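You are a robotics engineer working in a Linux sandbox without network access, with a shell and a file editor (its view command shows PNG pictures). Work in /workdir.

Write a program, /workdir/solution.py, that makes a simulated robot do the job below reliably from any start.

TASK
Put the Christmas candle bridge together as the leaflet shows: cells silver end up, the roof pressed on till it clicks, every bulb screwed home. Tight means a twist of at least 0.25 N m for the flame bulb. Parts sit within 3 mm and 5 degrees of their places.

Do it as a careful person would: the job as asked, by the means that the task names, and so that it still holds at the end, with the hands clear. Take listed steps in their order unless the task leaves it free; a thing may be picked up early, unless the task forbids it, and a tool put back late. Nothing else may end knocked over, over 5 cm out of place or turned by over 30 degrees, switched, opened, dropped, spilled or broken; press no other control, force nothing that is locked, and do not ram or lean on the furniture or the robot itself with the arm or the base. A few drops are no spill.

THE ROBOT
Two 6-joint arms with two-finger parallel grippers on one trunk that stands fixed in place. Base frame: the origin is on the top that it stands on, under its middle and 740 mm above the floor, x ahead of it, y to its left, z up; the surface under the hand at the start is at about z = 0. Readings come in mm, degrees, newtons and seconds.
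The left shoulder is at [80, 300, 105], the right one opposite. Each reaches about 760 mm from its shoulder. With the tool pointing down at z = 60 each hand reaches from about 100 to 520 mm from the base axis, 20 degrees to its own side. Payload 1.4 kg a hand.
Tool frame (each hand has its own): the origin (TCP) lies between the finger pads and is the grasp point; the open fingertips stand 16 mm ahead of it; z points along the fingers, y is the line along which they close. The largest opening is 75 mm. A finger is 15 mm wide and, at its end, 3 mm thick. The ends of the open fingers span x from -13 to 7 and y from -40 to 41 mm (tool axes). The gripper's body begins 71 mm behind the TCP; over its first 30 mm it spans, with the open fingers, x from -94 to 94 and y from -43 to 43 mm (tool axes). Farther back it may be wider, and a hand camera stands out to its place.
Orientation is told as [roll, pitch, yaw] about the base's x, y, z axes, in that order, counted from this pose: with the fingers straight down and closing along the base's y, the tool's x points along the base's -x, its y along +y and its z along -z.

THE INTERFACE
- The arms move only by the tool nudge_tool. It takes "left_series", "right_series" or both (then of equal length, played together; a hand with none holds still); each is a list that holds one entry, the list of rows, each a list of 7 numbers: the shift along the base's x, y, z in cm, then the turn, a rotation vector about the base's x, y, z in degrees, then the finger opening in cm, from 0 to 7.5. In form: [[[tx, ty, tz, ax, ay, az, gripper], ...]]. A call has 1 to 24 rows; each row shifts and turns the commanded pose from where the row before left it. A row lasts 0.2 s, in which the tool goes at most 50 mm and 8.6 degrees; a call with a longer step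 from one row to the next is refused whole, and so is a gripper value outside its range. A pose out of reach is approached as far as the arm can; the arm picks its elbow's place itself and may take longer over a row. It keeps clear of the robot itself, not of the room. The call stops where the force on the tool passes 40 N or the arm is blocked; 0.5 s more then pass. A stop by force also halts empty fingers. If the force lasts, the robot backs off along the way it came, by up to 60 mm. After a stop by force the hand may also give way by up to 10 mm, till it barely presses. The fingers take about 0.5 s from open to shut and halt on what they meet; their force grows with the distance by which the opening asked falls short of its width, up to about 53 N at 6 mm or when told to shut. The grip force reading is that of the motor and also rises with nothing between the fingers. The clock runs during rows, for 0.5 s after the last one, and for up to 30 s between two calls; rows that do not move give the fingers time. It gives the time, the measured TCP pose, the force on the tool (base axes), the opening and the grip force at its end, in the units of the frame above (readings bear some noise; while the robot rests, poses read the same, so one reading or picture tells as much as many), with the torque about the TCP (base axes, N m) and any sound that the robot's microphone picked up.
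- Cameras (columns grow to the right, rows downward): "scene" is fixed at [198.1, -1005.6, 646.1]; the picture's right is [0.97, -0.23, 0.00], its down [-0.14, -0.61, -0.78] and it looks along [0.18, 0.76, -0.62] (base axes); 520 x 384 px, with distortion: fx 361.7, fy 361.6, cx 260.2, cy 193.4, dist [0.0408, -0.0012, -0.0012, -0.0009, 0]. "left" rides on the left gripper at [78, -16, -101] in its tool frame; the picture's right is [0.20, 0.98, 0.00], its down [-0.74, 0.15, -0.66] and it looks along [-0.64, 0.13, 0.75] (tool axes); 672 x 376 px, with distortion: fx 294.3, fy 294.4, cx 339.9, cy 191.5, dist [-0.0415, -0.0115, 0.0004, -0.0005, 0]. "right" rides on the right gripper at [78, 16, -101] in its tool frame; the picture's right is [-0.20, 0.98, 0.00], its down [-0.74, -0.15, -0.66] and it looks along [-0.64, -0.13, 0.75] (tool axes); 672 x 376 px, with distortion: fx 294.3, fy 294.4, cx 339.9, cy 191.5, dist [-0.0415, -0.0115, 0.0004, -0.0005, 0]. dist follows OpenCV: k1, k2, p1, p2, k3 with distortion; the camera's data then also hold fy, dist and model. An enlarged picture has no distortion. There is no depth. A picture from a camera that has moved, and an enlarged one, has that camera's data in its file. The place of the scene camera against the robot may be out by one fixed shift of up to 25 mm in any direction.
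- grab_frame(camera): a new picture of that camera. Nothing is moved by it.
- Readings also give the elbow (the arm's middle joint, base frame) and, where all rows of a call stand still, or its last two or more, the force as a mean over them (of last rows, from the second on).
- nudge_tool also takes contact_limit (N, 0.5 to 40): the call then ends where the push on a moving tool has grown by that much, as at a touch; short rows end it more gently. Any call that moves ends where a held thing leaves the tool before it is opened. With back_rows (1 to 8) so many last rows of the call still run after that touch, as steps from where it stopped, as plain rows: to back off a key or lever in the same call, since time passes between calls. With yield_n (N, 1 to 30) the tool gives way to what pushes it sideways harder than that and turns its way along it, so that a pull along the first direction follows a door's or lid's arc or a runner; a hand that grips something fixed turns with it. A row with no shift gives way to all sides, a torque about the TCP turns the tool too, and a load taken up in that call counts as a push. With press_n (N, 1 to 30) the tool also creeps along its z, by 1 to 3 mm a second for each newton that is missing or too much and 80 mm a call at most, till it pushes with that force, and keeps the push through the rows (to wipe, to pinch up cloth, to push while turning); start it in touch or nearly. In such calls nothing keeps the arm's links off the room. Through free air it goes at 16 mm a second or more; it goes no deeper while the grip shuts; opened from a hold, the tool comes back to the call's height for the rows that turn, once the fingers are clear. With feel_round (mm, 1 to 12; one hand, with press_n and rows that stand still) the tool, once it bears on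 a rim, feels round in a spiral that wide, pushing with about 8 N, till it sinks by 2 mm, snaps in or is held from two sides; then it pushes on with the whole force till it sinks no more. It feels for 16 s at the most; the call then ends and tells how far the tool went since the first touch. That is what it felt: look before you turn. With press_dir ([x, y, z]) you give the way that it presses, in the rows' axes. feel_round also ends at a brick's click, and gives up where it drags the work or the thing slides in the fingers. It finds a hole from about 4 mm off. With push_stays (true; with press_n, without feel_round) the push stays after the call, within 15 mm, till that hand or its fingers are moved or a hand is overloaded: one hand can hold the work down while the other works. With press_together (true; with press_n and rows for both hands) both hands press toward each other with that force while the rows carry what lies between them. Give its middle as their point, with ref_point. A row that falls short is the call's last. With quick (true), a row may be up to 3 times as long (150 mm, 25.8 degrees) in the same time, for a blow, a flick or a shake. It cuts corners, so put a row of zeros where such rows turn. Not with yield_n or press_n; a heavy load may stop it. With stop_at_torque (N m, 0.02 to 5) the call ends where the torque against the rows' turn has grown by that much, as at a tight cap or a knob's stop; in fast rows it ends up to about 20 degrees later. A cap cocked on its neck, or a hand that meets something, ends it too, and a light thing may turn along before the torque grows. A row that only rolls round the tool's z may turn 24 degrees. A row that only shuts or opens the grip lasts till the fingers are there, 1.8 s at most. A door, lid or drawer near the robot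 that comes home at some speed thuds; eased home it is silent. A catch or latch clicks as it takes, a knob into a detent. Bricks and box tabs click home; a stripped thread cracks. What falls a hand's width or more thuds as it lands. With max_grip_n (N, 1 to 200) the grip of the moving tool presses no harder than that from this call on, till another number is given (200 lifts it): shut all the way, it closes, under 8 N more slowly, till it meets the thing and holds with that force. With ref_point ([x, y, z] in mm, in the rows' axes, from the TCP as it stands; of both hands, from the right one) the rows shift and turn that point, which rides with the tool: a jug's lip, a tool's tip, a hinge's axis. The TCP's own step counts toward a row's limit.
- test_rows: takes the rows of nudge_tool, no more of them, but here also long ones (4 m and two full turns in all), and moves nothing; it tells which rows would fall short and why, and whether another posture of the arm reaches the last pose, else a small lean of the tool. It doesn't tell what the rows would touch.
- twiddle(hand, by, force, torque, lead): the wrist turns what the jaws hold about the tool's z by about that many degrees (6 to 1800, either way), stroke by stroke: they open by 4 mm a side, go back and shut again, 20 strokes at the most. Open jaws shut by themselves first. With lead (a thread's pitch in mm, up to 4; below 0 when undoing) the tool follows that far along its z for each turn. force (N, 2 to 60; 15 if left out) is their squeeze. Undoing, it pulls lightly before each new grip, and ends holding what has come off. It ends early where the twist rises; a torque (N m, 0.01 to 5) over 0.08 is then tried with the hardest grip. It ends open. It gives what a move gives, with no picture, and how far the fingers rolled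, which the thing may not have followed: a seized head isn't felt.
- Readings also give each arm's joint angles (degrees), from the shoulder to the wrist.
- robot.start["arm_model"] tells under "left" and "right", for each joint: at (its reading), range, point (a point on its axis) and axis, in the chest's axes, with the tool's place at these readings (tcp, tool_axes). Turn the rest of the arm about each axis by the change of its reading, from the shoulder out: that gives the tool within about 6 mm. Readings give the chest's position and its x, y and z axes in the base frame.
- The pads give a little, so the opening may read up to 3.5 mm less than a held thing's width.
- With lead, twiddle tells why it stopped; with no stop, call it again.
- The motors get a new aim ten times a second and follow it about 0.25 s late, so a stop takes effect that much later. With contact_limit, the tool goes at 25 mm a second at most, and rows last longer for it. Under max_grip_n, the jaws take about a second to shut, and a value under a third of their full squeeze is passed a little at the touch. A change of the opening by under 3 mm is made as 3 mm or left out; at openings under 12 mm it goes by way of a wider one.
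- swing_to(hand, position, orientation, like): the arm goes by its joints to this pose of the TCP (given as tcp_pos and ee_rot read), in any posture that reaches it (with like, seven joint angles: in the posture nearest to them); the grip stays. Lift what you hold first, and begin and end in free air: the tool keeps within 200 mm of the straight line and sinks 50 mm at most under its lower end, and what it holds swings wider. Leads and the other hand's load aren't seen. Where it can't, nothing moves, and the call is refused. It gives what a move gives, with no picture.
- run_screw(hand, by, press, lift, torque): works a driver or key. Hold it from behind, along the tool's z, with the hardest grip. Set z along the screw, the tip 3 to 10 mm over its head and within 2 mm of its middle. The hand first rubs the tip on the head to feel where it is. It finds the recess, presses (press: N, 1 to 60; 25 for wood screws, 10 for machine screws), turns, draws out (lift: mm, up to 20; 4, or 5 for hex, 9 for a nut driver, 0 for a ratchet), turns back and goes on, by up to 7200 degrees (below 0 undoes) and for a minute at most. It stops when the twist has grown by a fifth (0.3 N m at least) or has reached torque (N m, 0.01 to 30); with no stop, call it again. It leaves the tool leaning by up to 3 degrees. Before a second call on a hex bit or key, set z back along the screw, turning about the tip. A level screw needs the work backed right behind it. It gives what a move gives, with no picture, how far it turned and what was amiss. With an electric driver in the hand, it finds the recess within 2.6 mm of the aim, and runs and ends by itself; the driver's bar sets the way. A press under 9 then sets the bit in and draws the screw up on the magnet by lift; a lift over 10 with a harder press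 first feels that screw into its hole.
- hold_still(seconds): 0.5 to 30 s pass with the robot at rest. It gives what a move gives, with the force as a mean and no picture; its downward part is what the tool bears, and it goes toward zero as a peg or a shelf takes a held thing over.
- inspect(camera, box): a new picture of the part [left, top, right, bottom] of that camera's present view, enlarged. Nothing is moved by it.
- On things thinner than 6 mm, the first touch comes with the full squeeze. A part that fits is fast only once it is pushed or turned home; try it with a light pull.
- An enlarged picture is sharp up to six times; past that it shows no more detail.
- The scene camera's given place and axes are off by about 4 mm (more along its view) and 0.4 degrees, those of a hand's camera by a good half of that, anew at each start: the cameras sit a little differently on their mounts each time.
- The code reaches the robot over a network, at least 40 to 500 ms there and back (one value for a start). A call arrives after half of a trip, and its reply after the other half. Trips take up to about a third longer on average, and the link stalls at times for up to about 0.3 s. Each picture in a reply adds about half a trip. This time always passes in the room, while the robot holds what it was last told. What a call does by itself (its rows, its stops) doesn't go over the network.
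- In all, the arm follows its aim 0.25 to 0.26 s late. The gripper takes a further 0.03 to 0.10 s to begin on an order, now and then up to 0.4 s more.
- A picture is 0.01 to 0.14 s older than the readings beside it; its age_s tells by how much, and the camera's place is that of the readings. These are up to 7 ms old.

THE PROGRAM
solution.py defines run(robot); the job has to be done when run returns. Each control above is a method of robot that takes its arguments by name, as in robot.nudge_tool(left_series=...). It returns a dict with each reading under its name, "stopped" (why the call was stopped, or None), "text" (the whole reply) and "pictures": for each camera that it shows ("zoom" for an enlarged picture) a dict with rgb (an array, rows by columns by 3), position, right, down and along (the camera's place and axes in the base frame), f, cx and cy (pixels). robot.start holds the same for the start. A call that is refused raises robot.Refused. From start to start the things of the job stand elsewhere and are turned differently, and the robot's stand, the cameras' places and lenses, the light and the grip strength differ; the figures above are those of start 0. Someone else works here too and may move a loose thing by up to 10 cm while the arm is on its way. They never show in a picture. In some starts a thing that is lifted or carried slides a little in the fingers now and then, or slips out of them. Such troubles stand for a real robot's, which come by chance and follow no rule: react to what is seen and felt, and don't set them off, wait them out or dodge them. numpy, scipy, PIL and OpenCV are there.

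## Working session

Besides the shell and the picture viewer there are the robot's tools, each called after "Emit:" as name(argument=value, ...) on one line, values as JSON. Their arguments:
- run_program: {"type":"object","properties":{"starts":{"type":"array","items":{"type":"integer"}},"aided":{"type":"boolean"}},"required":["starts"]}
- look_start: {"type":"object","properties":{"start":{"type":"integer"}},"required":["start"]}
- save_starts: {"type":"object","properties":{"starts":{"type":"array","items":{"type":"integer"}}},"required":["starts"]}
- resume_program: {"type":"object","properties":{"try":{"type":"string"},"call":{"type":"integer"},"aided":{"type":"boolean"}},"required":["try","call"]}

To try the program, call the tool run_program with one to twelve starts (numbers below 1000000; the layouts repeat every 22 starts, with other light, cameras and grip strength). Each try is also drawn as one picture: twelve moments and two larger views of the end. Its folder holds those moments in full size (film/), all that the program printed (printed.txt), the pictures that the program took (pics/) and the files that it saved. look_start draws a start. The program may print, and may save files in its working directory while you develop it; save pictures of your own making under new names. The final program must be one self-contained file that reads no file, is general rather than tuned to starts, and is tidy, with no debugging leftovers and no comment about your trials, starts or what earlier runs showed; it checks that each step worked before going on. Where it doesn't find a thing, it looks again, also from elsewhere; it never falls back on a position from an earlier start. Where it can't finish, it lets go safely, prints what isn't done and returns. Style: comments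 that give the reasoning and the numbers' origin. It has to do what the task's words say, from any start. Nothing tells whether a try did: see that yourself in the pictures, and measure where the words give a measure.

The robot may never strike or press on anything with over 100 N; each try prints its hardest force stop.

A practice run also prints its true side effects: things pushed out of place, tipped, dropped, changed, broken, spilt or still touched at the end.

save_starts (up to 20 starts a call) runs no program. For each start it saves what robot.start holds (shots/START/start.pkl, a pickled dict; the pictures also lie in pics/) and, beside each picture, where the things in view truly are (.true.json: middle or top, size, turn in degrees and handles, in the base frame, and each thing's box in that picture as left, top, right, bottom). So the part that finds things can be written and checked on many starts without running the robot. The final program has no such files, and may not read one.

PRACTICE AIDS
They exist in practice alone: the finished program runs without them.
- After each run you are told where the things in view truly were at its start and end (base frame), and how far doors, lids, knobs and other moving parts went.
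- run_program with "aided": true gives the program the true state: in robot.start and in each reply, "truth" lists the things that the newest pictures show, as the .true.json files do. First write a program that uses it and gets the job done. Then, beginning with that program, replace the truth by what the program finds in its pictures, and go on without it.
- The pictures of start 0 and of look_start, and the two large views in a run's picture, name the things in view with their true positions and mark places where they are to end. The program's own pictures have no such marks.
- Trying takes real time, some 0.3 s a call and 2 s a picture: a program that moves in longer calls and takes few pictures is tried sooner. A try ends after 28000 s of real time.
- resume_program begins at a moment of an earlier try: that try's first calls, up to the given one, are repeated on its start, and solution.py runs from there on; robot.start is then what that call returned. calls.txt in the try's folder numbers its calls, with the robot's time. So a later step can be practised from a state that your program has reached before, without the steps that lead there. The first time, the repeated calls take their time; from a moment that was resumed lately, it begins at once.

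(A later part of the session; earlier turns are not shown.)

```bash
cd /workdir && cat src/a_base.py src/b_track.py
```

```text
import copy
import functools
import math

import cv2
import numpy as np
from scipy.spatial import ConvexHull
from scipy.spatial.transform import Rotation

cv2.setNumThreads(1)
HANDS = ("left", "right")
EX, EY, EZ = np.eye(3)
DEG = math.pi / 180


# ---------------------------------------------------------------- geometry (mm, radians)

def rot(v):
    """The rotation matrix of a rotation vector, or a stack of them."""
    v = np.asarray(v, float)
    return cv2.Rodrigues(v)[0] if v.ndim == 1 else Rotation.from_rotvec(v).as_matrix()


def rotvec(R):
    """The rotation vector of R; written out because OpenCV rounds tiny turns to nothing."""
    v = np.array([R[2, 1] - R[1, 2], R[0, 2] - R[2, 0], R[1, 0] - R[0, 1]]) / 2
    s, c = np.linalg.norm(v), (np.trace(R) - 1) / 2
    if c < -0.9:
        return cv2.Rodrigues(np.ascontiguousarray(R))[0].ravel()
    return v * (math.atan2(s, c) / s if s > 1e-9 else 1.0)


def pose(p=(0, 0, 0), R=np.eye(3)):
    """A 4 x 4 pose, or a stack of them."""
    p = np.asarray(p, float)
    T = np.zeros(np.broadcast_shapes(p.shape[:-1], R.shape[:-2]) + (4, 4))
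    T[..., :3, :3], T[..., :3, 3], T[..., 3, 3] = R, p, 1.0
    return T


def inv(T):
    R = np.swapaxes(T[..., :3, :3], -1, -2)
    return pose(-(R @ T[..., :3, 3:])[..., 0], R)


def apply(T, X):
    """Points carried by a pose; a stack of poses gives a stack of point sets."""
    X = np.asarray(X, float) @ np.swapaxes(T[..., :3, :3], -1, -2)
    return X + (T[:3, 3] if T.ndim == 2 else T[..., None, :3, 3])


def unit(v):
    v = np.asarray(v, float)
    return v / np.maximum(np.linalg.norm(v, axis=-1, keepdims=True), 1e-12)


def norm(v):
    return float(np.linalg.norm(v))


def cross(a, b):
    return a[..., [1, 2, 0]] * b[..., [2, 0, 1]] - a[..., [2, 0, 1]] * b[..., [1, 2, 0]]


def angle(a, b):
    return math.atan2(norm(cross(a, b)), float(np.dot(a, b)))


def wrap(a):
    return (a + math.pi) % (2 * math.pi) - math.pi


def turn_between(a, b):
    """The smallest rotation that takes direction a to direction b."""
    n = cross(a, b)
    if norm(n) < 1e-9:
        n = cross(a, EX if abs(a[0]) < 0.9 else EY)
    return rot(unit(n) * angle(a, b))


def shifted(T, d):
    return pose(T[..., :3, 3] + d, T[..., :3, :3])


def turned(T, v, about):
    """T turned by the rotation vector v about a point."""
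    return pose(about, rot(v)) @ shifted(T, -np.asarray(about))


def moved(T, step):
    """T shifted by step[:3] and turned about its own origin by step[3:]."""
    return pose(T[:3, 3] + step[:3], rot(step[3:]) @ T[:3, :3])


def gap(A, B):
    """The step that leads from pose A to pose B."""
    return np.concatenate([B[:3, 3] - A[:3, 3], rotvec(B[:3, :3] @ A[:3, :3].T)])


def on_table(x, y, yaw=0.0):
    return pose((x, y, 0), rot(EZ * yaw))


def yaw_of(T):
    return math.atan2(T[1, 0], T[0, 0])


DOWN = np.diag([-1.0, 1.0, -1.0])


def tool_axes(heading, lean=0.0):
    """Tool axes: the hand's camera looks toward `heading`, and the fingers lean that way from straight down."""
    return rot(np.multiply.outer(heading, EZ)) @ rot(np.multiply.outer(lean, -EY)) @ DOWN


def read_pose(reply, hand):
    roll, pitch, yaw = np.radians(reply[hand + "_ee_rot"])
    return pose(reply[hand + "_tcp_pos"], rot(EZ * yaw) @ rot(EY * pitch) @ rot(EX * roll) @ DOWN)


# ---------------------------------------------------------------- kinematics

class Chain:
    """One arm's kinematics. The link lengths are those of robot.start["arm_model"] folded back to zero angles.

    Its third joint never moves and is left out. All methods also take stacks."""
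    SHOULDER, UPPER, FORE, WRIST, REACH, OFFSET = 20.0, 264.0, (-60.0, 245.0), 74.0, 166.3, 44.0

    def __init__(self, start, hand):
        model = start["arm_model"][hand]
        self.sign = 1.0 if hand == "right" else -1.0
        self.foot = np.array([*model["point"][0][:2], start["chest position"][2]]).round()
        self.limits = np.radians(np.delete(np.array(model["range"], float), 2, axis=0))

    def frames(self, q):
        """The tool's pose, and a point on and the direction of each joint's axis."""
        s, q = self.sign, np.asarray(q)[..., None]
        q1, q2, q3, q4, q5, q6 = (q[..., k, :] for k in range(6))
        out, n = np.cos(q1) * EX + s * np.sin(q1) * EY, np.cos(q1) * EY - s * np.sin(q1) * EX

        def tipped(a):
            return out * np.sin(a) + EZ * np.cos(a), out * np.cos(a) - EZ * np.sin(a)

        shoulder = self.foot + self.SHOULDER * out
        elbow = shoulder + self.UPPER * tipped(q2)[0]
        u, v = tipped(q2 + q3)
        wrist = elbow + self.FORE[1] * u + self.FORE[0] * v
        u, v = tipped(q2 + q3 + q4)
        centre = wrist + self.WRIST * u
        z = u * np.sin(q5) + s * n * np.cos(q5)
        w = cross(z, v)
        x, y = v * np.cos(q6) + s * w * np.sin(q6), w * np.cos(q6) - s * v * np.sin(q6)
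        return (pose(centre + self.REACH * z + self.OFFSET * x, np.stack([x, y, z], -1)),
                np.stack([self.foot + 0 * n, shoulder, elbow, wrist, centre, centre], -2),
                np.stack([s * EZ + 0 * n, n, n, n, s * v, s * z], -2))

    def forward(self, q):
        return self.frames(q)[0]

    def inverse(self, T, strict=False):
        """Joint angles with the elbow up, limits unchecked. Out of reach they are the nearest, or NaN if `strict`."""
        s = self.sign
        x, y, z = (T[..., :3, k] for k in range(3))
        centre = T[..., :3, 3] - self.REACH * z - self.OFFSET * x - self.foot
        q1 = np.arctan2(centre[..., 1], centre[..., 0])
        c, d = np.cos(q1), np.sin(q1)
        z_out, z_across = z[..., 0] * c + z[..., 1] * d, z[..., 1] * c - z[..., 0] * d
        pitch = np.arctan2(z_out, z[..., 2]) % (2 * math.pi)
        q5 = np.arctan2(np.hypot(z_out, z[..., 2]), s * z_across)
        r = np.hypot(centre[..., 0], centre[..., 1]) - self.WRIST * np.sin(pitch) - self.SHOULDER
        h = centre[..., 2] - self.WRIST * np.cos(pitch)
        fore = math.hypot(*self.FORE)
        bend = (r * r + h * h - self.UPPER ** 2 - fore ** 2) / (2 * self.UPPER * fore)
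        bend = np.arccos(np.where(strict & (np.abs(bend) > 1), np.nan, bend.clip(-1, 1)))
        q2 = np.arctan2(r, h) - np.arctan2(fore * np.sin(bend), self.UPPER + fore * np.cos(bend))
        q3 = bend - math.atan2(*self.FORE)
        v = np.stack([c * np.cos(pitch), d * np.cos(pitch), -np.sin(pitch)], -1)
        q6 = s * np.arctan2(-(y * v).sum(-1), (x * v).sum(-1))
        return np.stack([s * q1, q2, q3, wrap(pitch - q2 - q3), q5, q6], -1)


# ---------------------------------------------------------------- shapes

class Solid:
    """A convex piece of a thing: corners for its outline, faces for what it hides."""

    def __init__(self, corners, colour=None, coarse=None):
        self.corners, self.colour = np.array(corners, float), colour
        faces = ConvexHull(self.corners if coarse is None else coarse).equations
        self.faces = np.unique(faces.round(4), axis=0)
        self.centre = (self.corners.min(0) + self.corners.max(0)) / 2
        self.radius = np.linalg.norm(self.corners - self.centre, axis=1).max()

    def entry(self, eye, rays):
        """After how many of its own lengths each ray from the eye enters this solid; infinite if it passes by."""
        rate, room = rays @ self.faces[:, :3].T, -(self.faces[:, :3] @ eye + self.faces[:, 3])
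        t = room / np.where(np.abs(rate) < 1e-9, 1e-9, rate)
        enter, leave = np.where(rate < 0, t, 0).max(1), np.where(rate >= 0, t, np.inf).min(1)
        return np.where(enter < leave, enter, np.inf)

    def hides(self, eye, X):
        """Which points lie behind this solid by more than 1 mm, seen from the eye."""
        return self.entry(eye, X - eye) < 1 - 1.0 / np.linalg.norm(X - eye, axis=1)

    def distance(self, X):
        """A lower bound of the points' distance from the solid; below zero inside."""
        return (X @ self.faces[:, :3].T + self.faces[:, 3]).max(-1)


class Rim:
    """The round mouth of a hole, seen from the side that `facing` points to along z."""

    def __init__(self, centre, radius, colour, facing=1):
        self.centre, self.radius, self.colour, self.facing = np.array(centre, float), radius, colour, facing
        self.corners = ring(radius, 0, 32) + centre


def slab(lo, hi):
    """A box to keep clear of: its pose, half sizes and the radius of its upright edges."""
    lo, hi = np.array(lo, float), np.array(hi, float)
    return pose((lo + hi) / 2), (hi - lo) / 2 - (2, 2, 0), 2.0


def rod(radius, a, b):
    a, b = np.array(a, float), np.array(b, float)
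    return pose((a + b) / 2, turn_between(EZ, b - a)), EZ * norm(b - a) / 2, radius


def ring(radius, z, n):
    a = np.arange(n) * 2 * math.pi / n
    return np.c_[radius * np.cos(a), radius * np.sin(a), np.full(n, float(z))]


def lathe(profile, colour=None, at=(0, 0, 0)):
    """A turned solid from (radius, z) pairs."""
    fine, coarse = (np.vstack([ring(r, z, n) for r, z in profile]) + at for n in (40, 12))
    return Solid(fine, colour, coarse)


def block(lo, hi, colour=None, bevel=0.0):
    lo, hi = np.array(lo, float), np.array(hi, float)
    signs = np.array([[i, j, k] for i in (-1, 1) for j in (-1, 1) for k in (-1, 1)])
    sharp = (lo + hi) / 2 + signs * (hi - lo) / 2
    if not bevel:
        return Solid(sharp, colour)
    fan = np.array([unit([i, j, k]) for i in (0, 1) for j in (0, 1) for k in (0, 1) if i + j + k])
    return Solid(np.vstack([c + bevel * s * (fan - 1) for c, s in zip(sharp, signs)]), colour, sharp)


# ---------------------------------------------------------------- pictures

def feature(rgb, colour):
    """A measure that is higher on a thing of this colour than on what surrounds it; ratios, so light matters little."""
    r, g, b = rgb[..., 0] + 4, rgb[..., 1] + 4, rgb[..., 2] + 4
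    if colour == "red":
        return np.clip((1 - np.maximum(g, b) / r - 0.3) / 0.3, 0, 1)
    if colour in ("dark", "slate"):
        return -np.log(np.maximum(np.maximum(r, g), b))
    if colour == "white":
        return np.log(np.minimum(np.minimum(r, g), b)) - 3 * np.clip(b / r - 1, 0, 0.3)
    if colour == "yellow":
        return np.clip((1 - b / g - 0.05) / 0.6, -0.2, 1)
    if colour == "wood":
        return np.clip((1 - b / g + 0.15) / 0.45, 0, 1)
    if colour == "green":
        return np.clip(1 - r / g, -0.8, 0.5) - np.log(b)  # a cell's shiny edges mirror the table, but darker
    return 0.7 * np.log(g) - np.clip(np.log(b / r) / 0.35, 0, 1)


HAND_FOCUS, TABLE_BLUE = 294.3, np.array([107.0, 130.0, 151.0])


def balance(data):
    """Gains that take out a camera's cast and brightness; the bluest fifth of what is not dark is the table."""
    rgb = data["rgb"][::3, ::3].reshape(-1, 3) + 1.0
    rgb = rgb[rgb[:, 1] > 60]
    blue = np.log(rgb[:, 2] / rgb[:, 0])
    return TABLE_BLUE / np.median(rgb[np.abs(blue - np.percentile(blue, 85)) < 0.07], 0)


class Picture:
    """An undistorted picture; T is the camera's pose (right, down, along) as well as it is known."""
    maps = {}

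    def __init__(self, data, gains=(1, 1, 1)):
        rgb = np.ascontiguousarray(data["rgb"])
        self.h, self.w = rgb.shape[:2]
        self.f, self.c = float(data["f"]), np.array([data["cx"], data["cy"]], float)
        if "dist" in data:
            key = (self.w, self.f, *self.c, *data["dist"])
            if key not in self.maps:
                K, flat = ([[self.f, 0, self.c[0]], [0, fy, self.c[1]], [0, 0, 1]] for fy in (data["fy"], self.f))
                self.maps[key] = cv2.initUndistortRectifyMap(np.array(K), np.array(data["dist"], float), None,
                                                             np.array(flat), (self.w, self.h), cv2.CV_32FC1)
            rgb = cv2.remap(rgb, *self.maps[key], cv2.INTER_CUBIC, borderMode=cv2.BORDER_REPLICATE)
            self.c -= 0.64  # so that whole and enlarged pictures of one view lie on each other
        self.rgb, self.enlarged = rgb * np.array(gains, np.float32), "dist" not in data
        u, _, v = np.linalg.svd(np.array([data["right"], data["down"], data["along"]], float).T)
        self.given = pose(data["position"], u @ v)
        self.T = self.given
        self.covered = np.zeros((self.h, self.w), np.uint8)

    def pixels(self, C):
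        return self.c + self.f * C[..., :2] / np.maximum(C[..., 2:], 1.0)

    def project(self, X):
        return self.pixels(apply(inv(self.T), X))

    def scale(self, X):
        """Pixels to a millimetre at the point X."""
        return self.f / max((X - self.T[:3, 3]) @ self.T[:3, 2], 0.5 * norm(X - self.T[:3, 3]), 1.0)

    def window(self, uv, half, scale):
        """A square part of this view to draw in, and the affine map that leads there."""
        view, corner = copy.copy(self), np.round(uv - half)
        view.f, view.c = self.f * scale, (self.c - corner) * scale
        view.w = view.h = int(2 * half * scale) + 1
        return view, np.c_[np.eye(2), -corner] * scale

    def rays(self, uv):
        d = (np.asarray(uv, float) - self.c) / self.f
        return np.concatenate([d, np.ones_like(d[..., :1])], -1) @ self.T[:3, :3].T

    def on_level(self, uv, z):
        d = self.rays(uv)
        return self.T[:3, 3] + d * (z - self.T[2, 3]) / np.minimum(d[..., 2:], -1e-3)

    def shows(self, uv, border=3):
        """Which pixels lie in the picture and are not covered by the hand's own fingers."""
        u, v = np.round(uv[..., 0]).astype(int), np.round(uv[..., 1]).astype(int)
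        ok = (u >= border) & (v >= border) & (u < self.w - border) & (v < self.h - border)
        return ok & (self.covered[np.clip(v, 0, self.h - 1), np.clip(u, 0, self.w - 1)] == 0)

    def outline(self, corners, T):
        """The outline of a convex solid at pose T, as points in the camera's axes; None if it is out of sight."""
        C = apply(inv(self.T) @ T, corners)
        near = 0.3 * np.linalg.norm(C, axis=1).min() + 1
        front = C[:, 2] > near
        if front.sum() < 3:
            return None
        if not front.all():
            a, b = C[front][::1 + front.sum() // 30, None], C[~front][None, ::1 + (~front).sum() // 30]
            cut = a + (b - a) * (a[..., 2:] - near) / (a[..., 2:] - b[..., 2:])
            C = np.vstack([C[front], cut.reshape(-1, 3)])
        uv = self.pixels(C)
        if (uv.max(0) < 0).any() or (uv.min(0) > (self.w, self.h)).any():
            return None
        return C[cv2.convexHull(uv.astype(np.float32), returnPoints=False).ravel()]

    def paint(self, mask, solids, T, value=1, margin=0):
        for s in solids:
            C = self.outline(s.corners, T) if isinstance(s, Solid) else None
            if C is not None:
                uv = self.pixels(C).clip(-8e3, 8e3) + margin
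                cv2.fillConvexPoly(mask, np.round(uv * 8).astype(np.int32), value, shift=3)
        return mask

    def blank(self):
        return np.zeros((self.h, self.w), np.uint8)

    def grown(self, mask, by):
        """The mask made wider by so many pixels of a whole picture, or narrower if that is below zero."""
        kernel = cv2.getStructuringElement(cv2.MORPH_ELLIPSE, (2 * round(abs(by) * self.f / HAND_FOCUS) + 1,) * 2)
        return (cv2.dilate if by > 0 else cv2.erode)(mask.astype(np.uint8), kernel)

    def shades(self):
        """Which pixels have the colour of each kind of thing, after the table's blue was balanced to TABLE_BLUE."""
        r, g, b = np.moveaxis(cv2.GaussianBlur(self.rgb, (0, 0), 0.7) + 4, -1, 0)
        red = np.maximum(g, b) < 0.62 * r
        green = (r + b < 1.76 * g) & (r < 0.8 * g) & (b < 1.08 * g)
        gold = (b < 0.56 * g) & ~red & (r > 0.85 * g)
        wood = (b < 0.82 * g) & ~gold & ~red & (r > g)
        return dict(red=red, green=green, gold=gold, wood=wood, warm=gold | wood | (red & (b < 0.6 * g)),
                    cell=green | ((b > 0.72 * r) & (b < 1.2 * r) & (g > 72)),
                    table=(b > 1.25 * r) & ~green & (g > 60), white=(b > 0.87 * r) & (b < 1.17 * r) & (g > 72),
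                    dark=(b > r) & (b < 1.32 * r) & (g < 105))


# ---------------------------------------------------------------- fitting a model's edges to pictures

def edge_points(pic, pieces, T, others, spacing):
    """Points (thing's axes), outward normals (picture) and colours of the edges that the camera can see."""
    to_thing = inv(T) @ pic.T
    eye = to_thing[:3, 3]
    found, polygons = [], {}
    for k, s in enumerate(pieces):
        if isinstance(s, Rim) and s.facing * unit(eye - s.centre)[2] < 0.25:
            continue
        C = pic.outline(s.corners, T) if s.colour else None
        if C is None or len(C) < 3:
            continue
        uv = pic.pixels(C)
        if isinstance(s, Solid):
            polygons[k] = uv
        side = np.roll(uv, -1, 0) - uv
        length = np.linalg.norm(side, axis=1) + 1e-9
        ends = np.cumsum(length)
        at = np.arange(spacing / 2, ends[-1], min(spacing, ends[-1] / 16))
        i = np.searchsorted(ends, at)
        j = (i + 1) % len(C)
        t = (1 - (ends[i] - at) / length[i])[:, None]
        t = t * C[i, 2:] / (t * C[i, 2:] + (1 - t) * C[j, 2:])
        P, n = C[i] + t * (C[j] - C[i]), np.c_[side[i, 1], -side[i, 0]] / length[i, None]
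        p = pic.pixels(P)
        ok = pic.shows(p + 2 * n) & pic.shows(p - 2 * n)
        found.append((apply(to_thing, P[ok]), p[ok], n[ok], np.full(ok.sum(), k)))
    if not found:
        return np.zeros((0, 3)), np.zeros((0, 2)), np.zeros((0, 2)), np.zeros(0, int)
    X, uv, n, owner = (np.concatenate(a) for a in zip(*found))
    keep = np.ones(len(X), bool)
    # An outline in front of another piece of its own colour does not show.
    for colour in {pieces[k].colour for k in polygons}:
        same = [k for k in polygons if pieces[k].colour == colour]
        if len(same) > 1:
            mask = pic.blank()
            for k in same:
                cv2.fillConvexPoly(mask, np.round(polygons[k].clip(-8e3, 8e3) * 8).astype(np.int32), 1, shift=3)
            u, v = np.round(uv + 2.5 * n).astype(int).clip(0, (pic.w - 1, pic.h - 1)).T
            keep &= ~(np.isin(owner, same) & (mask[v, u] > 0))
    for solids, S in [(pieces, T), *others]:
        M = inv(S) @ T
        e, Y = apply(M, eye), apply(M, X)
        rays = (Y - e) / np.linalg.norm(Y - e, axis=1)[:, None]
        for k, s in enumerate(solids):
            if isinstance(s, Solid):
                d = s.centre - e
                near = keep & (d @ d - (rays @ d) ** 2 < s.radius ** 2)
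                if solids is pieces:
                    near &= owner != k
                if near.any():
                    keep[near] = ~s.hides(e, Y[near])
    return X[keep], uv[keep], n[keep], owner[keep]


def find_edges(pic, uv, n, colours, reach):
    """For each point, how far along its normal the colour's edge lies, and whether one was found."""
    steps = np.arange(-reach - 3, reach + 4)
    at = (uv[:, None] + steps[None, :, None] * n[:, None]).astype(np.float32)
    along = np.c_[-n[:, 1], n[:, 0]].astype(np.float32)[:, None]
    rgb = sum(cv2.remap(pic.rgb, at + k * along, None, cv2.INTER_LINEAR, borderMode=cv2.BORDER_REPLICATE)
              for k in (-1, 0, 1)) / 3
    F = np.zeros(rgb.shape[:2], np.float32)
    for colour in set(colours):
        rows = colours == colour
        F[rows] = feature(rgb[rows], colour)

    def drop(values):
        return (values[:, 1:-5] + values[:, 2:-4] - values[:, 4:-2] - values[:, 5:-1]) / 2

    fall = np.minimum(drop(F), 0.9) + 0.05 * (F[:, 2:-4] - F[:, 4:-2])
    # From close by any sharp step will do for an edge; so too for the roof, which may be lighter than its own shadow.
    if pic.enlarged or "slate" in colours:
        change = np.linalg.norm(drop(np.log(rgb + 4)), axis=-1)
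        fall = np.maximum(fall, np.minimum(2.2 * change, 0.17 + 0.3 * change))
    fall = fall * pic.shows(at[:, 5:-1]) * pic.shows(at[:, 1:-5])
    best = np.argmax(fall * (1 - 0.5 * (steps[3:-3] / (reach + 1)) ** 2), 1)
    rows = np.arange(len(uv))
    # The share of the inner colour in the pixels across the edge places it to a fraction of a pixel.
    window = rgb[rows[:, None], best[:, None] + np.arange(7)]
    inner, outer = window[:, :2].mean(1), window[:, 5:].mean(1)
    step = inner - outer
    share = np.einsum("nkc,nc->nk", window[:, 1:6] - outer[:, None], step) / ((step * step).sum(1)[:, None] + 1e-3)
    good = (fall[rows, best] > 0.17) & (np.linalg.norm(step, axis=1) > 7)
    return best - reach - 2.5 + share.clip(-0.1, 1.1).sum(1), good


class Fit:
    """A fitted pose: info is the inverse covariance of (shift, turn about the thing's origin) in base axes."""

    def __init__(self, T, info, hits, total):
        self.T, self.info, self.hits, self.total = T, info, hits, total
        self.share = hits / max(total, 1)


def fit_edges(views, pieces, T, doubt, reaches, begin=None):
    """Move a model until its edges lie on those in the pictures.

    views holds (picture, what else stands in it); doubt is the covariance of the pose given; reaches are the search
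    widths, from coarse to fine. Their unit is a pixel, or 0.2 mm if that is more: the models are no better."""
    start, prior, T = T, np.linalg.inv(doubt), T if begin is None else begin
    names = np.array([str(s.colour) for s in pieces])
    info, hits, total = np.zeros((6, 6)), 0, 0
    for reach in reaches:
        J, miss, total = [], [], 0
        for pic, others in views:
            grain = max(1.0, 0.2 * pic.scale(T[:3, 3]))
            X, uv, n, owner = edge_points(pic, pieces, T, others, 4 * grain)
            total += len(X)
            if len(X) == 0:
                continue
            d, good = find_edges(pic, uv, n, names[owner], round(reach * grain))
            arm = X[good] @ T[:3, :3].T
            C = apply(inv(pic.T), arm + T[:3, 3])
            g = np.c_[n[good], -(n[good] * C[:, :2]).sum(1) / C[:, 2]] * pic.f / C[:, 2:] @ pic.T[:3, :3].T
            J.append(np.c_[g / grain, cross(arm, g) / grain, np.ones(len(g))])
            miss.append(d[good] / grain)
        if sum(len(m) for m in miss) < 6:
            return Fit(T, np.zeros((6, 6)), 0, total)
        J, miss = np.vstack(J), np.concatenate(miss)
        away = gap(start, T)
        move = np.zeros(7)
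        for scale in np.geomspace(reach, max(0.2 * reach, 0.7), 5):
            r = miss - J @ move
            # Neighbouring edge points share their errors, so many count for little more than twenty.
            w = 1 / (1 + (r / scale) ** 2) ** 2 / max(0.5, 0.1 * reach) ** 2 / (1 + len(r) / 20)
            # The seventh unknown lets blur move all edges in or out by half a unit, which is then not taken for depth.
            full = (J * w[:, None]).T @ J + np.diag([0] * 6 + [1 / 0.5 ** 2])
            move = np.linalg.solve(full + np.pad(prior, (0, 1)), J.T @ (w * miss) - np.r_[prior @ away, 0])
        info = full[:6, :6] - np.outer(full[:6, 6], full[6, :6]) / full[6, 6]
        T = moved(T, move[:6])
        hits = int((np.abs(miss - J @ move) < 1.3).sum())
    return Fit(T, info, hits, total)


def match_outline(pic, kind, votes, uv, extent):
    """Resting poses within `extent` pixels of uv whose outline suits the votes (1 for, -1 against), with scores up to 1.

    The best of each rest and half turn is given, best first."""
    size = kind.radius * pic.scale(pic.on_level(uv, 20))
    view, warp = pic.window(uv, 1.5 * size + extent, min(1.0, (14 + kind.radius / 6) / size))
    field = cv2.warpAffine(votes, warp, (view.w, view.h))
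    trim = [s for s in kind.pieces if s.colour != kind.pieces[0].colour and s.centre[2] > kind.pieces[0].centre[2]]
    best = {}
    for k, (rest, period) in enumerate(kind.rests):
        centre = apply(rest, kind.pieces[0].centre)
        X = pic.on_level(uv, centre[2])
        for yaw in np.arange(0, period + 1e-3 * (period == 0), min(15 * DEG, 20 / kind.radius)):
            T = pose(X, rot(EZ * yaw)) @ shifted(rest, -centre)
            inner = view.paint(view.paint(view.blank(), kind.body, T), trim, T, 0)
            outer = cv2.dilate(inner, np.ones((3, 3), np.uint8), iterations=3)
            if inner.sum() < 8:
                continue
            u, v, w, h = cv2.boundingRect(outer)
            outer -= cv2.dilate(inner, np.ones((3, 3), np.uint8))
            stencil = (inner / inner.sum() - outer / max(outer.sum(), 1)).astype(np.float32)[v:v + h, u:u + w] / 2
            _, score, _, corner = cv2.minMaxLoc(cv2.matchTemplate(field, stencil, cv2.TM_CCORR))
            if score > best.get((k, yaw // math.pi), (0, 0))[1]:
                best[k, yaw // math.pi] = shifted(T, view.on_level(view.project(X) + corner - (u, v), centre[2]) - X), score
    return sorted(best.values(), key=lambda match: -match[1])


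def spread(shift, turn, R=np.eye(3)):
    """The covariance of a pose from standard errors (mm, degrees) along the axes R."""
    B = np.kron(np.eye(2), R)
    return B @ np.diag(np.r_[np.ones(3) * shift, np.ones(3) * turn * DEG] ** 2) @ B.T
```

```bash
cd /workdir && cat src/c_things.py src/d_belief.py
```

```text
# ---------------------------------------------------------------- the things (sizes fitted to enlarged pictures, mm)

class Kind:
    """A kind of thing, with its origin in the middle of its foot and z up its axis.

    pieces are what it shows, prisms what it takes up, and shade its colour class. Each rest is a way that it can lie
    on the table: a pose, and the turn about the upright after which it looks the same again (0: it is round)."""

    def __init__(self, name, count, shade, pieces, prisms, rests, width=0.0):
        self.name, self.count, self.shade, self.pieces, self.prisms = name, count, shade, pieces, prisms
        self.rests, self.width, self.seats = rests, width, ()
        self.body = [s for s in pieces if s.colour in (pieces[0].colour, "silver")]
        corners = np.vstack([s.corners for s in pieces])
        self.low, self.high = corners.min(0), corners.max(0)
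        self.centre, self.radius = (self.low + self.high) / 2, norm(self.high - self.low) / 2
        rng, body = np.random.default_rng(0), pieces[0]
        self.face = np.prod(np.sort(np.ptp(body.corners, axis=0))[1:])
        a, b = body.corners[rng.integers(len(body.corners), size=(2, 48))]
        self.inside = body.centre + 0.85 * (a + rng.random((48, 1)) * (b - a) - body.centre)

    def balls_at(self, T):
        """Balls that fill it out when it is carried at the pose T."""
        size = self.high - self.low
        r = size.min() / 2
        counts = np.ceil((size - 2 * r) / r - 0.1).astype(int) + 1
        X = np.stack(np.meshgrid(*map(np.linspace, self.low + r, self.high - r, counts)), -1).reshape(-1, 3)
        if self.rests[0][1] == 0 and size[0] > size[2]:
            X = ring(size[0] / 2 - r, r, 12)
        return np.c_[apply(T, X), np.full(len(X), r * 1.1)]


def lying(radius):
    return pose((0, 0, radius), rot(EY * math.pi / 2))


def holder(name, half, height, seats, more, prisms=()):
    lo, hi = (-half[0], -half[1], 0), (*half, height)
    kind = Kind(name, 1, "wood", [block(lo, hi, "wood", 1), *more], [slab(lo, hi), *prisms], [(pose(), math.pi)])
    kind.seats = seats
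    return kind


# The bridge's axes: origin on the table under the middle post, x away from the cottage, y along the row.
STEPS = [np.array([0.0, 72.0 * k, 86.9 - 24.0 * abs(k)]) for k in range(-2, 3)]
POST, PLATE_TOP, EAVES, LIP = 65.9, 16.7, 44.3, 50.9
COTTAGE = np.array([-69.8, 0, 0])
CELL_HOLES = [COTTAGE + (0, y, LIP) for y in (-16, 16)]

RED_PARTS = [block((-97, -189, 0), (29, 189, PLATE_TOP), "red", 1.5)] + [
    block((-23.3, y - 35.4, 13), (23.3, y + 35.4, z), "red", 1.5) for _, y, z in STEPS]
WHITE_PARTS = [block(COTTAGE + (-20.8, -33.9, PLATE_TOP), COTTAGE + (20.8, 33.9, EAVES), "white"),
               block(COTTAGE + (-17.4, -30.2, EAVES), COTTAGE + (17.4, 30.2, LIP), "white")]
BRIDGE = Kind("bridge", 1, "red",
              RED_PARTS + WHITE_PARTS + [lathe([(7, 0), (7, POST)], "dark", s) for s in STEPS]
              + [Rim(s + EZ * POST, 5.5, "dark") for s in STEPS] + [Rim(c, 7.6, "dark") for c in CELL_HOLES],
              [slab(s.corners.min(0), s.corners.max(0)) for s in RED_PARTS + WHITE_PARTS]
              + [rod(7, s, s + EZ * POST) for s in STEPS], [(pose(), 2 * math.pi)])

CELL = Kind("cell", 2, "cell", [lathe([(6.75, 0), (6.75, 33.4)], "green"), lathe([(6.95, 33.4), (6.95, 47.5)]),
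                                lathe([(6.95, 47.5), (6.95, 48.3)], "silver")],
            [rod(7, (0, 0, 0), (0, 0, 50))], [(pose(), 0), (lying(7), 2 * math.pi)], 14)
ROOF = Kind("roof", 1, "dark",
            [Solid([(x, y, z) for x, z in ((-21.2, 0), (21.2, 0), (-21.2, 24.3), (21.2, 24.3), (0, 40.7))
                    for y in (-34.2, 34.2)], "slate")],
            [slab((-21.2, -34.2, 0), (21.2, 34.2, 29)), slab((-13, -34.2, 0), (13, 34.2, 41))], [(pose(), math.pi)], 42)
DISH = Kind("dish", 5, "warm", [lathe([(20.65, 0), (20.65, 10.8)], "yellow")], [rod(21, (0, 0, 0), (0, 0, 12))],
            [(pose(), 0)], 42)
SLEEVE = Kind("sleeve", 5, "white",
              [lathe([(10.8, 0), (10.8, 61.2)], "white"), Rim((0, 0, 61.2), 7.7, "dark"), Rim((0, 0, 0), 7.7, "dark", -1)],
              [rod(11, (0, 0, 0), (0, 0, 62))], [(pose(), 0), (lying(11), math.pi)], 22)
BULB = Kind("bulb", 5, "warm",
            [lathe([(7.3, 9.6), (9.7, 13.8), (10.3, 20), (10.3, 27.7), (7.8, 37.6), (1.3, 54)], "yellow"),
             lathe([(4.4, 0.5), (4.4, 9.6)])],
            [rod(4.5, (0, 0, 0), (0, 0, 54)), rod(10.4, (0, 0, 10), (0, 0, 33)), rod(8.5, (0, 0, 33), (0, 0, 44))],
            [(lying(10.3), 2 * math.pi)], 21)
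PARTS = (CELL, ROOF, DISH, SLEEVE, BULB)

ROW = 47.8 * np.arange(-2, 3)
HOLDERS = (holder("bulb strip", (22, 119), 17.8, [(BULB, (0, y, 9)) for y in ROW], [Rim((0, y, 17.8), 4.9, "dark") for y in ROW]),
           holder("peg strip", (21.4, 119), 11.8, [(SLEEVE, (0, y, 12)) for y in ROW],
                  [lathe([(6.4, 11.8), (6.4, 33.1)], "wood", (0, y, 0)) for y in ROW], [rod(6.5, (0, y, 0), (0, y, 33.5)) for y in ROW]),
           holder("cell block", (19.9, 42), 22.1, [(CELL, (0, y, 5)) for y in (-21, 21)],
                  [Rim((0, y, 22.1), 7.7, "dark") for y in (-21, 21)]))

# The leaflet stands like a tent; its origin is in the middle of the front edge. Sizes include 8 mm to spare.
LEAFLET = Kind("leaflet", 1, "white", [Solid([(x, y, z) for x, z in ((-8, 0), (148, 273), (160, 273), (260, 0))
                                             for y in (-221, 221)])],
               [(pose((0, 0, 0), rot(EY * 30 * DEG)) @ T, half, r) for T, half, r in [slab((-7, -221, -10), (60, 221, 312))]]
               + [slab((120, -221, 0), (260, 221, 200))], [(pose(), 2 * math.pi)])
TABLE = np.array([(-470, -690), (350, 690)])  # in the bridge's axes; a wall stands behind its far edge

# A finger's sections: z, the x of its two edges, and the y of its two faces counted from the pad.
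FINGER = np.array([(16, 6.5, -5.6, -0.1, 2.9), (-10.1, 7, -27.3, 0.5, 6.8), (-53.9, 8, -55.3, 2.8, 24), (-70, 8.4, -72, 2, 24)])
LINK = Kind("stretch of an arm", 0, None, [lathe([(30, -42), (46, -15), (46, 15), (30, 42)])], [], [])
CARRIAGE = [block((-94, -46, -100), (16, 46, -66))]


def fingers(opening):
    pieces = []
    for side in (-1, 1):
        cuts = [[(x, side * (opening / 2 + y), z) for x in (near, far) for y in (inner, outer)]
                for z, near, far, inner, outer in FINGER]
        pieces += [Solid(cuts[0] + cuts[1], "dark"), Solid(cuts[1] + cuts[2] + cuts[3], "dark")]
    return pieces


# ---------------------------------------------------------------- what is known, and how well

class Arm(Chain):
    """An arm together with the errors of its readings, which are some millimetres and degrees.

    The errors are a pose of the foot, a pose of the camera on the wrist, and five terms for each joint: an offset,
    an eccentric encoder (sine, cosine), sag under the links' weight, and a rest that only holds nearby."""
    WEIGHTS = np.array([12.0, 10.0, 4.5, 3.5, 7.0])  # newtons; rough values do, since the sag per N m is learned
    NEARBY, NEARBY_RANGE = 0.08 * DEG, 10 * DEG
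    DOUBT = np.r_[[12, 12, 8], np.radians(np.r_[[1.5] * 3, [1, 1, 1, 3, 3, 3], [0.25] * 12, [0, .1, .1, .5, .5, .5]]),
                  [NEARBY] * 6, [4, 4, 4], np.radians([1.5] * 3)]

    def __init__(self, start, hand):
        super().__init__(start, hand)
        self.hand = hand
        self.base, self.slack = pose(self.foot), np.zeros((5, 6))
        self.camera = inv(read_pose(start, hand)) @ Picture(start["pictures"][hand]).given
        self.tcp = inv(self.camera)  # the point between the pads, as the camera sees it
        self.q = self.inverse(read_pose(start, hand))

    def terms(self, q):
        T, points, axes = self.frames(q)
        middles = np.concatenate([(points[..., 1:5, :] + points[..., 2:6, :]) / 2,
                                  points[..., 5:, :] + 70 * T[..., None, :3, 2]], -2)
        carried = np.triu(np.ones((6, 5)), -1) * self.WEIGHTS / 1000
        moments = carried @ middles - carried.sum(1)[:, None] * points
        torque = moments[..., 0] * axes[..., 1] - moments[..., 1] * axes[..., 0]
        return np.stack([np.ones_like(q), np.sin(q), np.cos(q), torque, np.ones_like(q)], -2)

    def links(self, q):
        """For joint readings q: the camera's true pose, and the joints' true points and axes."""
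        T, points, axes = self.frames(q + (self.terms(q) * self.slack).sum(-2))
        B = self.base @ pose(-self.foot)
        return B @ T @ self.camera, apply(B, points), axes @ B[:3, :3].T

    def eye(self, q=None):
        return self.links(self.q if q is None else q)[0]

    def tool(self, q=None):
        return self.eye(q) @ self.tcp

    def solve(self, T):
        """The joint readings at which the tool truly stands at T; NaN where it cannot."""
        true = self.inverse(pose(self.foot) @ inv(self.base) @ T @ inv(self.camera @ self.tcp), strict=True)
        q = true - self.slack[0]
        for _ in range(2):
            q = true - (self.terms(q) * self.slack).sum(-2)
        return q

    def leeway(self, q):
        """How far the nearest joint is from its limit; the elbow counts as stretched 12 degrees before it is."""
        low = np.maximum(self.limits[:, 0], np.radians([-180, -180, 26, -180, -180, -180]))
        return np.nan_to_num(np.minimum(q - low, self.limits[:, 1] - q).min(-1), nan=-9.0)

    def effect(self, X):
        """How each error term moves a thing at X that rides with the camera."""
        eye, points, axes = self.links(self.q)

        def about(directions, origins):
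            return np.vstack([cross(directions, X - origins).T, directions.T])

        joints = about(axes, points)
        return np.hstack([np.eye(6)[:, :3], about(np.eye(3), self.base[:3, 3]), *(joints * t for t in self.terms(self.q)),
                          np.vstack([eye[:3, :3], np.zeros((3, 3))]), about(eye[:3, :3].T, eye[:3, 3])])

    def amend(self, step):
        self.base = moved(self.base, step[:6])
        self.slack = self.slack + step[6:36].reshape(5, 6)
        self.camera = self.camera @ pose(step[36:39], rot(step[39:]))


class Thing:
    """Something on the table. `holder` is the arm that carries it, and `grip` its pose in that tool's axes."""

    def __init__(self, kind, T):
        self.kind, self.T = kind, T
        self.holder = self.grip = self.grip_doubt = self.hold = self.place = None
        self.sightings = self.misses = self.failures = 0

    def amend(self, step):
        self.T = moved(self.T, step)


class Belief:
    """A Kalman filter over the arms' errors and the things' poses: every look at a thing also calibrates the arm."""

    def __init__(self):
        self.members, self.P = [], np.zeros((0, 0))

    def add(self, member, cov):
        n = len(self.P)
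        self.P = np.pad(self.P, (0, len(cov)))
        self.P[n:, n:] = cov
        member.slot = np.arange(n, len(self.P))
        self.members.append(member)

    def remove(self, member):
        if member in self.members:
            self.members.remove(member)
            self.P = np.delete(np.delete(self.P, member.slot, 0), member.slot, 1)
            for other in self.members:
                other.slot = other.slot - len(member.slot) * (other.slot[0] > member.slot[0])

    def doubt(self, member):
        return self.P[np.ix_(member.slot, member.slot)]

    def loosen(self, member, cov):
        self.P[np.ix_(member.slot, member.slot)] += cov

    def arrive(self, arm, q):
        """The arm now reads q: what only held near its last posture fades."""
        if norm(q - arm.q) > 1e-6:
            keep = 0.97 * np.exp(-np.abs(q - arm.q) / arm.NEARBY_RANGE)
            nearby = arm.slot[30:36]
            self.P[nearby] *= keep[:, None]
            self.P[:, nearby] *= keep
            self.P[nearby, nearby] += (1 - keep ** 2) * arm.NEARBY ** 2
            arm.slack[4] *= keep
            arm.q = q

    def seen_from(self, arm, thing):
        """How the thing's pose against the arm's camera hangs on the unknowns, and that pose's covariance."""
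        H = np.zeros((6, len(self.P)))
        H[:, thing.slot] = np.eye(6)
        if arm:
            H[:, arm.slot] = -arm.effect(thing.T[:3, 3])
        return H, H @ self.P @ H.T

    def absorb(self, H, S, step, info):
        """Take in a fit that began with the covariance S, moved by `step` and brought the information `info`."""
        gain = np.linalg.solve(S, H @ self.P).T
        self.P -= gain @ (S - np.linalg.inv(np.linalg.inv(S) + info)) @ gain.T
        self.P = (self.P + self.P.T) / 2
        change = gain @ step
        for member in self.members:
            member.amend(change[member.slot])

    def pin(self, arm, thing, T, cov):
        """The thing is at T, within that covariance: in the room, or against the arm's hand if one is given."""
        H, S = self.seen_from(arm, thing)
        self.absorb(H, S, S @ np.linalg.solve(S + cov, gap(thing.T, T)), np.linalg.inv(cov))
```

```bash
cd /workdir && cat src/e_room.py src/f_move.py
```

```text
# ---------------------------------------------------------------- keeping clear

def balls_between(a, b, radius, count):
    return np.c_[np.linspace(a, b, count), np.full(count, radius)]


def hand_balls(sign, opening):
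    """The gripper as balls (x, y, z, radius) in the tool's axes; small and close at the tips, where room is tight."""
    balls = []
    for z, count in ((14.5, 3), (8, 3), (1, 4), (-6, 5), (-13, 5), (-22, 5), (-33, 4), (-45, 4), (-58, 4)):
        r = np.interp(-z, -FINGER[:, 0], FINGER[:, 4]) / 2
        far = max(-7 - 0.8 * (16 - z), -30) - 1.3 * max(-13 - z, 0)
        for y in (opening / 2 + r, -opening / 2 - r):
            balls.append(balls_between((7 - r, y, z), (far + r, y, z), r, count))
    for x in (-78, -52, -26, -2):
        balls.append(balls_between((x, -30, -85), (x, 30, -85), 15, 4))
    balls.append(balls_between((-44, 0, -112), (-44, 0, -166), 38, 3))
    balls.append(balls_between((5, 6 * sign, -115), (66, 14 * sign, -112), 10, 4))
    balls.append([(84, 16 * sign, -108, 18)])
    return np.vstack(balls)


def arm_balls(points, axes):
    """Upper arm, forearm and wrist as balls; the forearm leaves the elbow 60 mm to one side."""
    _, shoulder, elbow, wrist, centre, _ = np.moveaxis(points, -2, 0)
    along, across = unit(wrist - elbow), cross(unit(wrist - elbow), axes[..., 2, :])
    bend = elbow + 14.3 * along + 58.3 * across
    spans = ((shoulder, elbow, (0.5, 0.67, 0.83, 1)), (bend, wrist, (0, 0.17, 0.33, 0.5, 0.67, 0.83, 1)), (wrist, centre, (0.5,)),
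             (centre, centre + 45 * cross(unit(centre - wrist), axes[..., 3, :]), (1,)))
    X = np.stack([a + s * (b - a) for a, b, shares in spans for s in shares], -2)
    return X, np.array([44.0, 44, 44, 52, 48] + [40] * 8)


class Room:
    """What one arm has to keep clear of: the table's top, and prisms with rounded edges (T, half sizes, radius).

    Its hand also stays above the height `floor`."""

    def __init__(self, arm, prisms, floor=0.0):
        self.arm, self.prisms, self.floor = arm, [], floor
        for T, half, radius in prisms:
            extent = np.abs(T[:3, :3]) @ (half + (radius, radius, 0))
            self.prisms.append((inv(T), half, radius, T[:3, 3] - extent, T[:3, 3] + extent))

    def distances(self, X, radii, far=30.0):
        """For each set of balls in the stack X, how far it is from each prism, counted up to `far`."""
        sets, radii = len(X), np.tile(radii, len(X))
        X = X.reshape(-1, 3)
        found = np.full((sets, len(self.prisms)), far)
        low, high = X.T - radii - far, X.T + radii + far
        all_low, all_high = low.min(1), high.max(1)
        for k, (M, half, radius, lo, hi) in enumerate(self.prisms):
            if (all_low > hi).any() or (all_high < lo).any():
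                continue
            near = np.flatnonzero((low[2] < hi[2]) & (low[0] < hi[0]) & (high[0] > lo[0]) & (low[1] < hi[1]) & (high[1] > lo[1]))
            out = np.abs(apply(M, X[near])) - half
            side, end = np.hypot(np.maximum(out[:, 0], 0), np.maximum(out[:, 1], 0)) - radius, out[:, 2]
            d = np.full(len(X), far)
            d[near] = np.hypot(np.maximum(side, 0), np.maximum(end, 0)) + np.minimum(np.maximum(side, end), 0) - radii[near]
            found[:, k] = d.reshape(sets, -1).min(1)
        return found

    def clearances(self, Q, balls):
        """For each posture, how far the arm and the balls on its tool are from each prism, from itself, and last from the floor.

        What is far from the fingertips is less exactly known and modelled, so it is counted up to 5 mm larger."""
        eye, points, axes = self.arm.links(Q)
        X = apply(eye @ self.arm.tcp, balls[:, :3])
        radii = balls[:, 3] + np.clip((-balls[:, 2] - 20) / 15, 0, 5)
        links, thick = arm_balls(points, axes)
        own = np.linalg.norm(X[:, ::4, None] - links[:, None, :4], axis=-1) - radii[::4, None] - thick[:4]
        return np.c_[self.distances(np.concatenate([X, links], 1), np.r_[radii, thick]), own.min((1, 2)),
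                     (links[..., 2] - thick).min(1), (X[..., 2] - radii).min(1) - self.floor]

    def clearance(self, Q, balls):
        return self.clearances(Q, balls).min(1) if len(Q) else np.zeros(0)


LEVERS = np.array([450.0, 450, 350, 260, 210, 130])  # about how far the hand's outermost part goes for a radian


def length(dq):
    return np.linalg.norm(dq * LEVERS, axis=-1)


def find_route(room, start, goal, balls, rng, margin=14.0):
    """Corners of a free way in joint space, or None. Two trees grow toward each other, then corners are cut."""
    ends = np.array([start, goal])
    tight = room.clearances(ends, balls) - 1  # what is close at either end may be left or neared along a slope

    def free_share(a, b):
        count = int(length(b - a) / 9) + 2
        Q = np.linspace(a, b, count)
        need = np.minimum((tight + 0.12 * length(Q[:, None] - ends)[..., None]).min(1), margin)
        hit = np.flatnonzero((room.clearances(Q, balls) < need).any(1))
        return 1.0 if len(hit) == 0 else max(hit[0] - 2, 0) / count

    def grow(tree, toward, most):
        k = int(np.argmin(length(np.array([q for q, _ in tree]) - toward)))
        a = tree[k][0]
        b = a + (toward - a) * min(1.0, most / max(length(toward - a), 1e-6))
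        share = free_share(a, b)
        if share > 0:
            tree.append((a + share * (b - a), k))
        return share

    def branch(tree):
        k, way = len(tree) - 1, []
        while k is not None:
            way.append(tree[k][0])
            k = tree[k][1]
        return way

    if free_share(start, goal) == 1:
        return [start, goal]
    trees, limits = ([(start, None)], [(goal, None)]), room.arm.limits + np.radians([4, -4])
    for turn in range(700):
        mine, other = trees[turn % 2], trees[1 - turn % 2]
        # Samples lie between the ends, with the arm drawn back and up, and spread wider as the search goes on.
        sample = start + rng.random(6) * (goal - start) - rng.random() * np.radians([0, 30, 10, 0, 0, 0])
        sample = np.clip(sample + rng.normal(size=6) * (0.15 + turn / 400), *limits.T)
        if grow(mine, sample, 250) > 0 and grow(other, mine[-1][0], 9e3) == 1:
            break
    else:
        return None
    way = branch(trees[0])[::-1] + branch(trees[1])[1:]
    for _ in range(25):
        i, j = np.sort(rng.choice(len(way) - 1, 2))
        a, b = (way[k] + rng.random() * (way[k + 1] - way[k]) for k in (i, j))
        if i < j and free_share(a, b) == 1:
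            way = way[:i + 1] + [a, b] + way[j + 1:]
    corners, i = [start], 0
    while i < len(way) - 1:
        i = next(j for j in range(len(way) - 1, i, -1) if j == i + 1 or free_share(way[i], way[j]) == 1)
        corners.append(way[i])
    return corners


# ---------------------------------------------------------------- moving an arm

class Trouble(Exception):
    """A step did not work; the job looks at where things are now and goes on from there."""


class Hand(Arm):
    """An arm that moves. Its angles q are those of the links: the motors' readings with the gears' play taken out."""
    # Both measured by stepping each joint to and fro: a motor stays this far behind its aim, and a link behind its motor.
    STICK = np.radians([0.1, 0.2, 0.05, 0.55, 0.5, 0.5])
    PLAY = np.radians([0.13, 0.13, 0.13, 0.09, 0.09, 0.1])

    def __init__(self, robot, hand, belief):
        super().__init__(robot.start, hand)
        self.robot, self.belief, self.reply = robot, belief, robot.start
        belief.add(self, np.diag(self.DOUBT ** 2))
        self.aim, self.motors, self.flank = read_pose(robot.start, hand), self.q, np.zeros(6)
        self.opening, self.load, self.parking, self.adrift = 75.0, None, None, False
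        self.first_picture = Picture(robot.start["pictures"][hand])

    def reading(self, name):
        return np.array(self.reply[f"{self.hand}_{name}"], float)

    def lens(self, pic=None, opening=None):
        """A picture told where it was taken from and where the fingers are in it; or a stand-in, to see what one would show."""
        pic = pic or self.first_picture
        pic.T = self.eye()
        own = fingers(self.reading("finger_gap") if opening is None else opening) + CARRIAGE
        pic.covered = pic.grown(pic.paint(pic.blank(), own, self.tool()), 2)
        return pic

    def play(self, q, flank):
        """A link lags the way its motor last went, unless its weight holds it against one flank."""
        return self.PLAY * np.clip(self.terms(q)[3] / 0.15 - flank, -1, 1)

    def send(self, aims, still=2, **options):
        """Play one row for each aim, then rows at rest. Returns why the arm stopped, or None."""
        steps = [gap(A, B) for A, B in zip([self.aim] + aims, aims)] + [np.zeros(6)] * still
        rows = [[*(s[:3] / 10), *np.degrees(s[3:]), float(self.opening) / 10] for s in steps]
        for i in range(0, len(rows), 24):
            self.reply = self.robot.nudge_tool(**{self.hand + "_series": [rows[i:i + 24]]}, **options)
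            stop = self.note(aims[i:i + 24])
            if stop:
                return stop
        return None

    def note(self, aims):
        """Take in the reply to a move. After a stop, or a row that fell short, the next rows count from where the tool is."""
        now = read_pose(self.reply, self.hand)
        motors = self.inverse(now)
        stop = self.reply["stopped"] or ("out of reach" if "out of reach" in self.reply["text"] else None)
        if stop:
            aims, self.aim = [], now
        way = [motors]
        if aims:
            self.aim = aims[-1]
            way = self.inverse(np.array(aims))
            way = way + (motors - way[-1]) * np.linspace(0, 1, len(way) + 1)[1:, None]
        for q in way:
            self.flank = np.clip(self.flank + (q - self.motors) / self.PLAY, -1, 1)
            self.motors = q
        self.belief.arrive(self, motors + self.play(motors, self.flank))
        return stop

    def aims_for(self, Q):
        """The poses to command so that the links pass through Q: each joint is led by what friction and play take."""
        lead = np.clip((self.inverse(self.aim) - self.motors) / self.STICK, -1, 1)
        flank, last, aims = self.flank, self.q, []
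        for q in Q:
            lead = np.clip(lead + (q - last) / (0.15 * DEG), -1, 1)
            flank = np.clip(flank + (q - last) / (0.15 * DEG), -1, 1)
            aims.append(self.forward(q - self.play(q, flank) + lead * self.STICK))
            last = q
        return aims

    def follow(self, Q, speed=45.0, still=2, **options):
        """Go along the postures Q at `speed` mm a row at most, easing in and out of the corners. This ends within about 2 mm."""
        way = np.vstack([self.q, Q])
        way = way[np.r_[True, length(np.diff(way, axis=0)) > 1e-6]]
        if len(way) < 2:
            return None
        at = np.r_[0, np.cumsum(length(np.diff(way, axis=0)))]
        heads = unit(np.diff(way, axis=0) * LEVERS)
        corners = at[np.r_[True, (heads[1:] * heads[:-1]).sum(1) < 0.94, True]]
        fine = np.linspace(0, at[-1], int(at[-1] / 4) + 3)
        T = self.forward(np.array([np.interp(fine, at, x) for x in way.T]).T)
        shift = np.linalg.norm(np.diff(T[:, :3, 3], axis=0), axis=1)
        turn = np.linalg.norm(np.diff(T[:, :3, :3], axis=0), axis=(1, 2)) / math.sqrt(2)
        eased = np.sqrt(15 ** 2 + 50 * np.abs(fine[1:, None] - corners).min(1))
        # A row may be 50 mm and 8.6 degrees; the rest is left for the lead against friction.
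        rows = np.r_[0, np.cumsum(np.max([shift / min(speed, 42), turn / (6.5 * DEG), np.diff(fine) / eased], 0))]
        marks = np.interp(np.linspace(0, rows[-1], math.ceil(rows[-1]) + 1)[1:], rows, fine)
        aims = self.aims_for(np.array([np.interp(marks, at, x) for x in way.T]).T)
        stop = self.send(in_short_steps(self.aim, aims), still, **options)
        if still and not stop:
            # The robot does not tell where a press left its aim; where a free move ends shows it.
            astray = self.forward(self.q)[:3, 3] - T[-1, :3, 3]
            self.aim, self.adrift = shifted(self.aim, astray * (1.0 if self.adrift else 0.25)), False
        return stop

    def line(self, start, goal, step=6.0):
        """The postures along a straight way of the tool, without its beginning."""
        move = gap(start, goal)
        count = math.ceil(max(norm(move[:3]) / step, norm(move[3:]) / (3 * DEG), 1))
        return self.solve(np.array([moved(start, move * s) for s in np.arange(1, count + 1) / count]))

    def in_readings(self, d):
        """The step that the readings take when the tool truly shifts by d."""
        step = gap(*self.forward(self.solve(shifted(self.tool(), np.outer([0, 1], d)))))
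        if np.isnan(step).any():
            raise Trouble("the arm is at the end of its reach")
        return step

    def shift(self, d):
        """A small shift, added to the aim as it is. Calls that may yield run more smoothly, and scatter half as much."""
        step, rows = self.in_readings(d), math.ceil(norm(d) / 5)
        return self.send([moved(self.aim, step * (k + 1) / rows) for k in range(rows)], yield_n=30)

    def settle(self, goal, within):
        """Shift until the point between the pads is where the goal puts it."""
        for _ in range(3):
            miss = goal[:3, 3] - self.tool()[:3, 3]
            if norm(miss) < within or self.shift(miss):
                break

    def press(self, force, **options):
        """Creep straight down until the tool pushes with this force; the arm gives by about 1 mm for 2 N."""
        way, before = unit(self.in_readings(-20 * EZ)[:3]), read_pose(self.reply, self.hand)
        self.reply = self.robot.nudge_tool(**{self.hand + "_series": [[[0] * 6 + [self.opening / 10]] * 3]},
                                           press_n=force, press_dir=way.tolist(), **options)
        went = gap(before, read_pose(self.reply, self.hand))[:3]
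        aim = shifted(self.aim, way * (went @ way + force / 2 * (not self.adrift)))
        self.adrift = True
        return self.note([aim])

    def set_opening(self, opening, force=200, rows=3):
        self.opening = opening
        self.send([], rows, max_grip_n=force)

    def balls(self, opening=None):
        """The hand and its load as balls in the tool's axes."""
        balls = hand_balls(self.sign, self.reading("finger_gap") if opening is None else opening)
        return balls if self.load is None else np.vstack([balls, self.load.kind.balls_at(self.load.grip)])

    def prisms(self, q):
        """This arm in the posture q, as an obstacle to the other."""
        eye, points, axes = self.links(q)
        links = [(pose(c), np.array([0, 0, 44.0]), 44.0) for c in arm_balls(points, axes)[0]]
        return links + [(eye @ self.tcp @ T, half, r) for T, half, r in (slab((-94, -62, -200), (100, 62, -50)),
                                                                       slab((-60, -50, -50), (30, 50, 30)))]


def in_short_steps(start, aims):
    """The same aims, with more put between wherever a step would be too long for one row."""
    short = []
    for aim in aims:
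        step = gap(start, aim)
        count = int(max(norm(step[:3]) / 49, norm(step[3:]) / (8.4 * DEG))) + 1
        short += [moved(start, step * k / count) for k in range(1, count)] + [aim]
        start = aim
    return short
```

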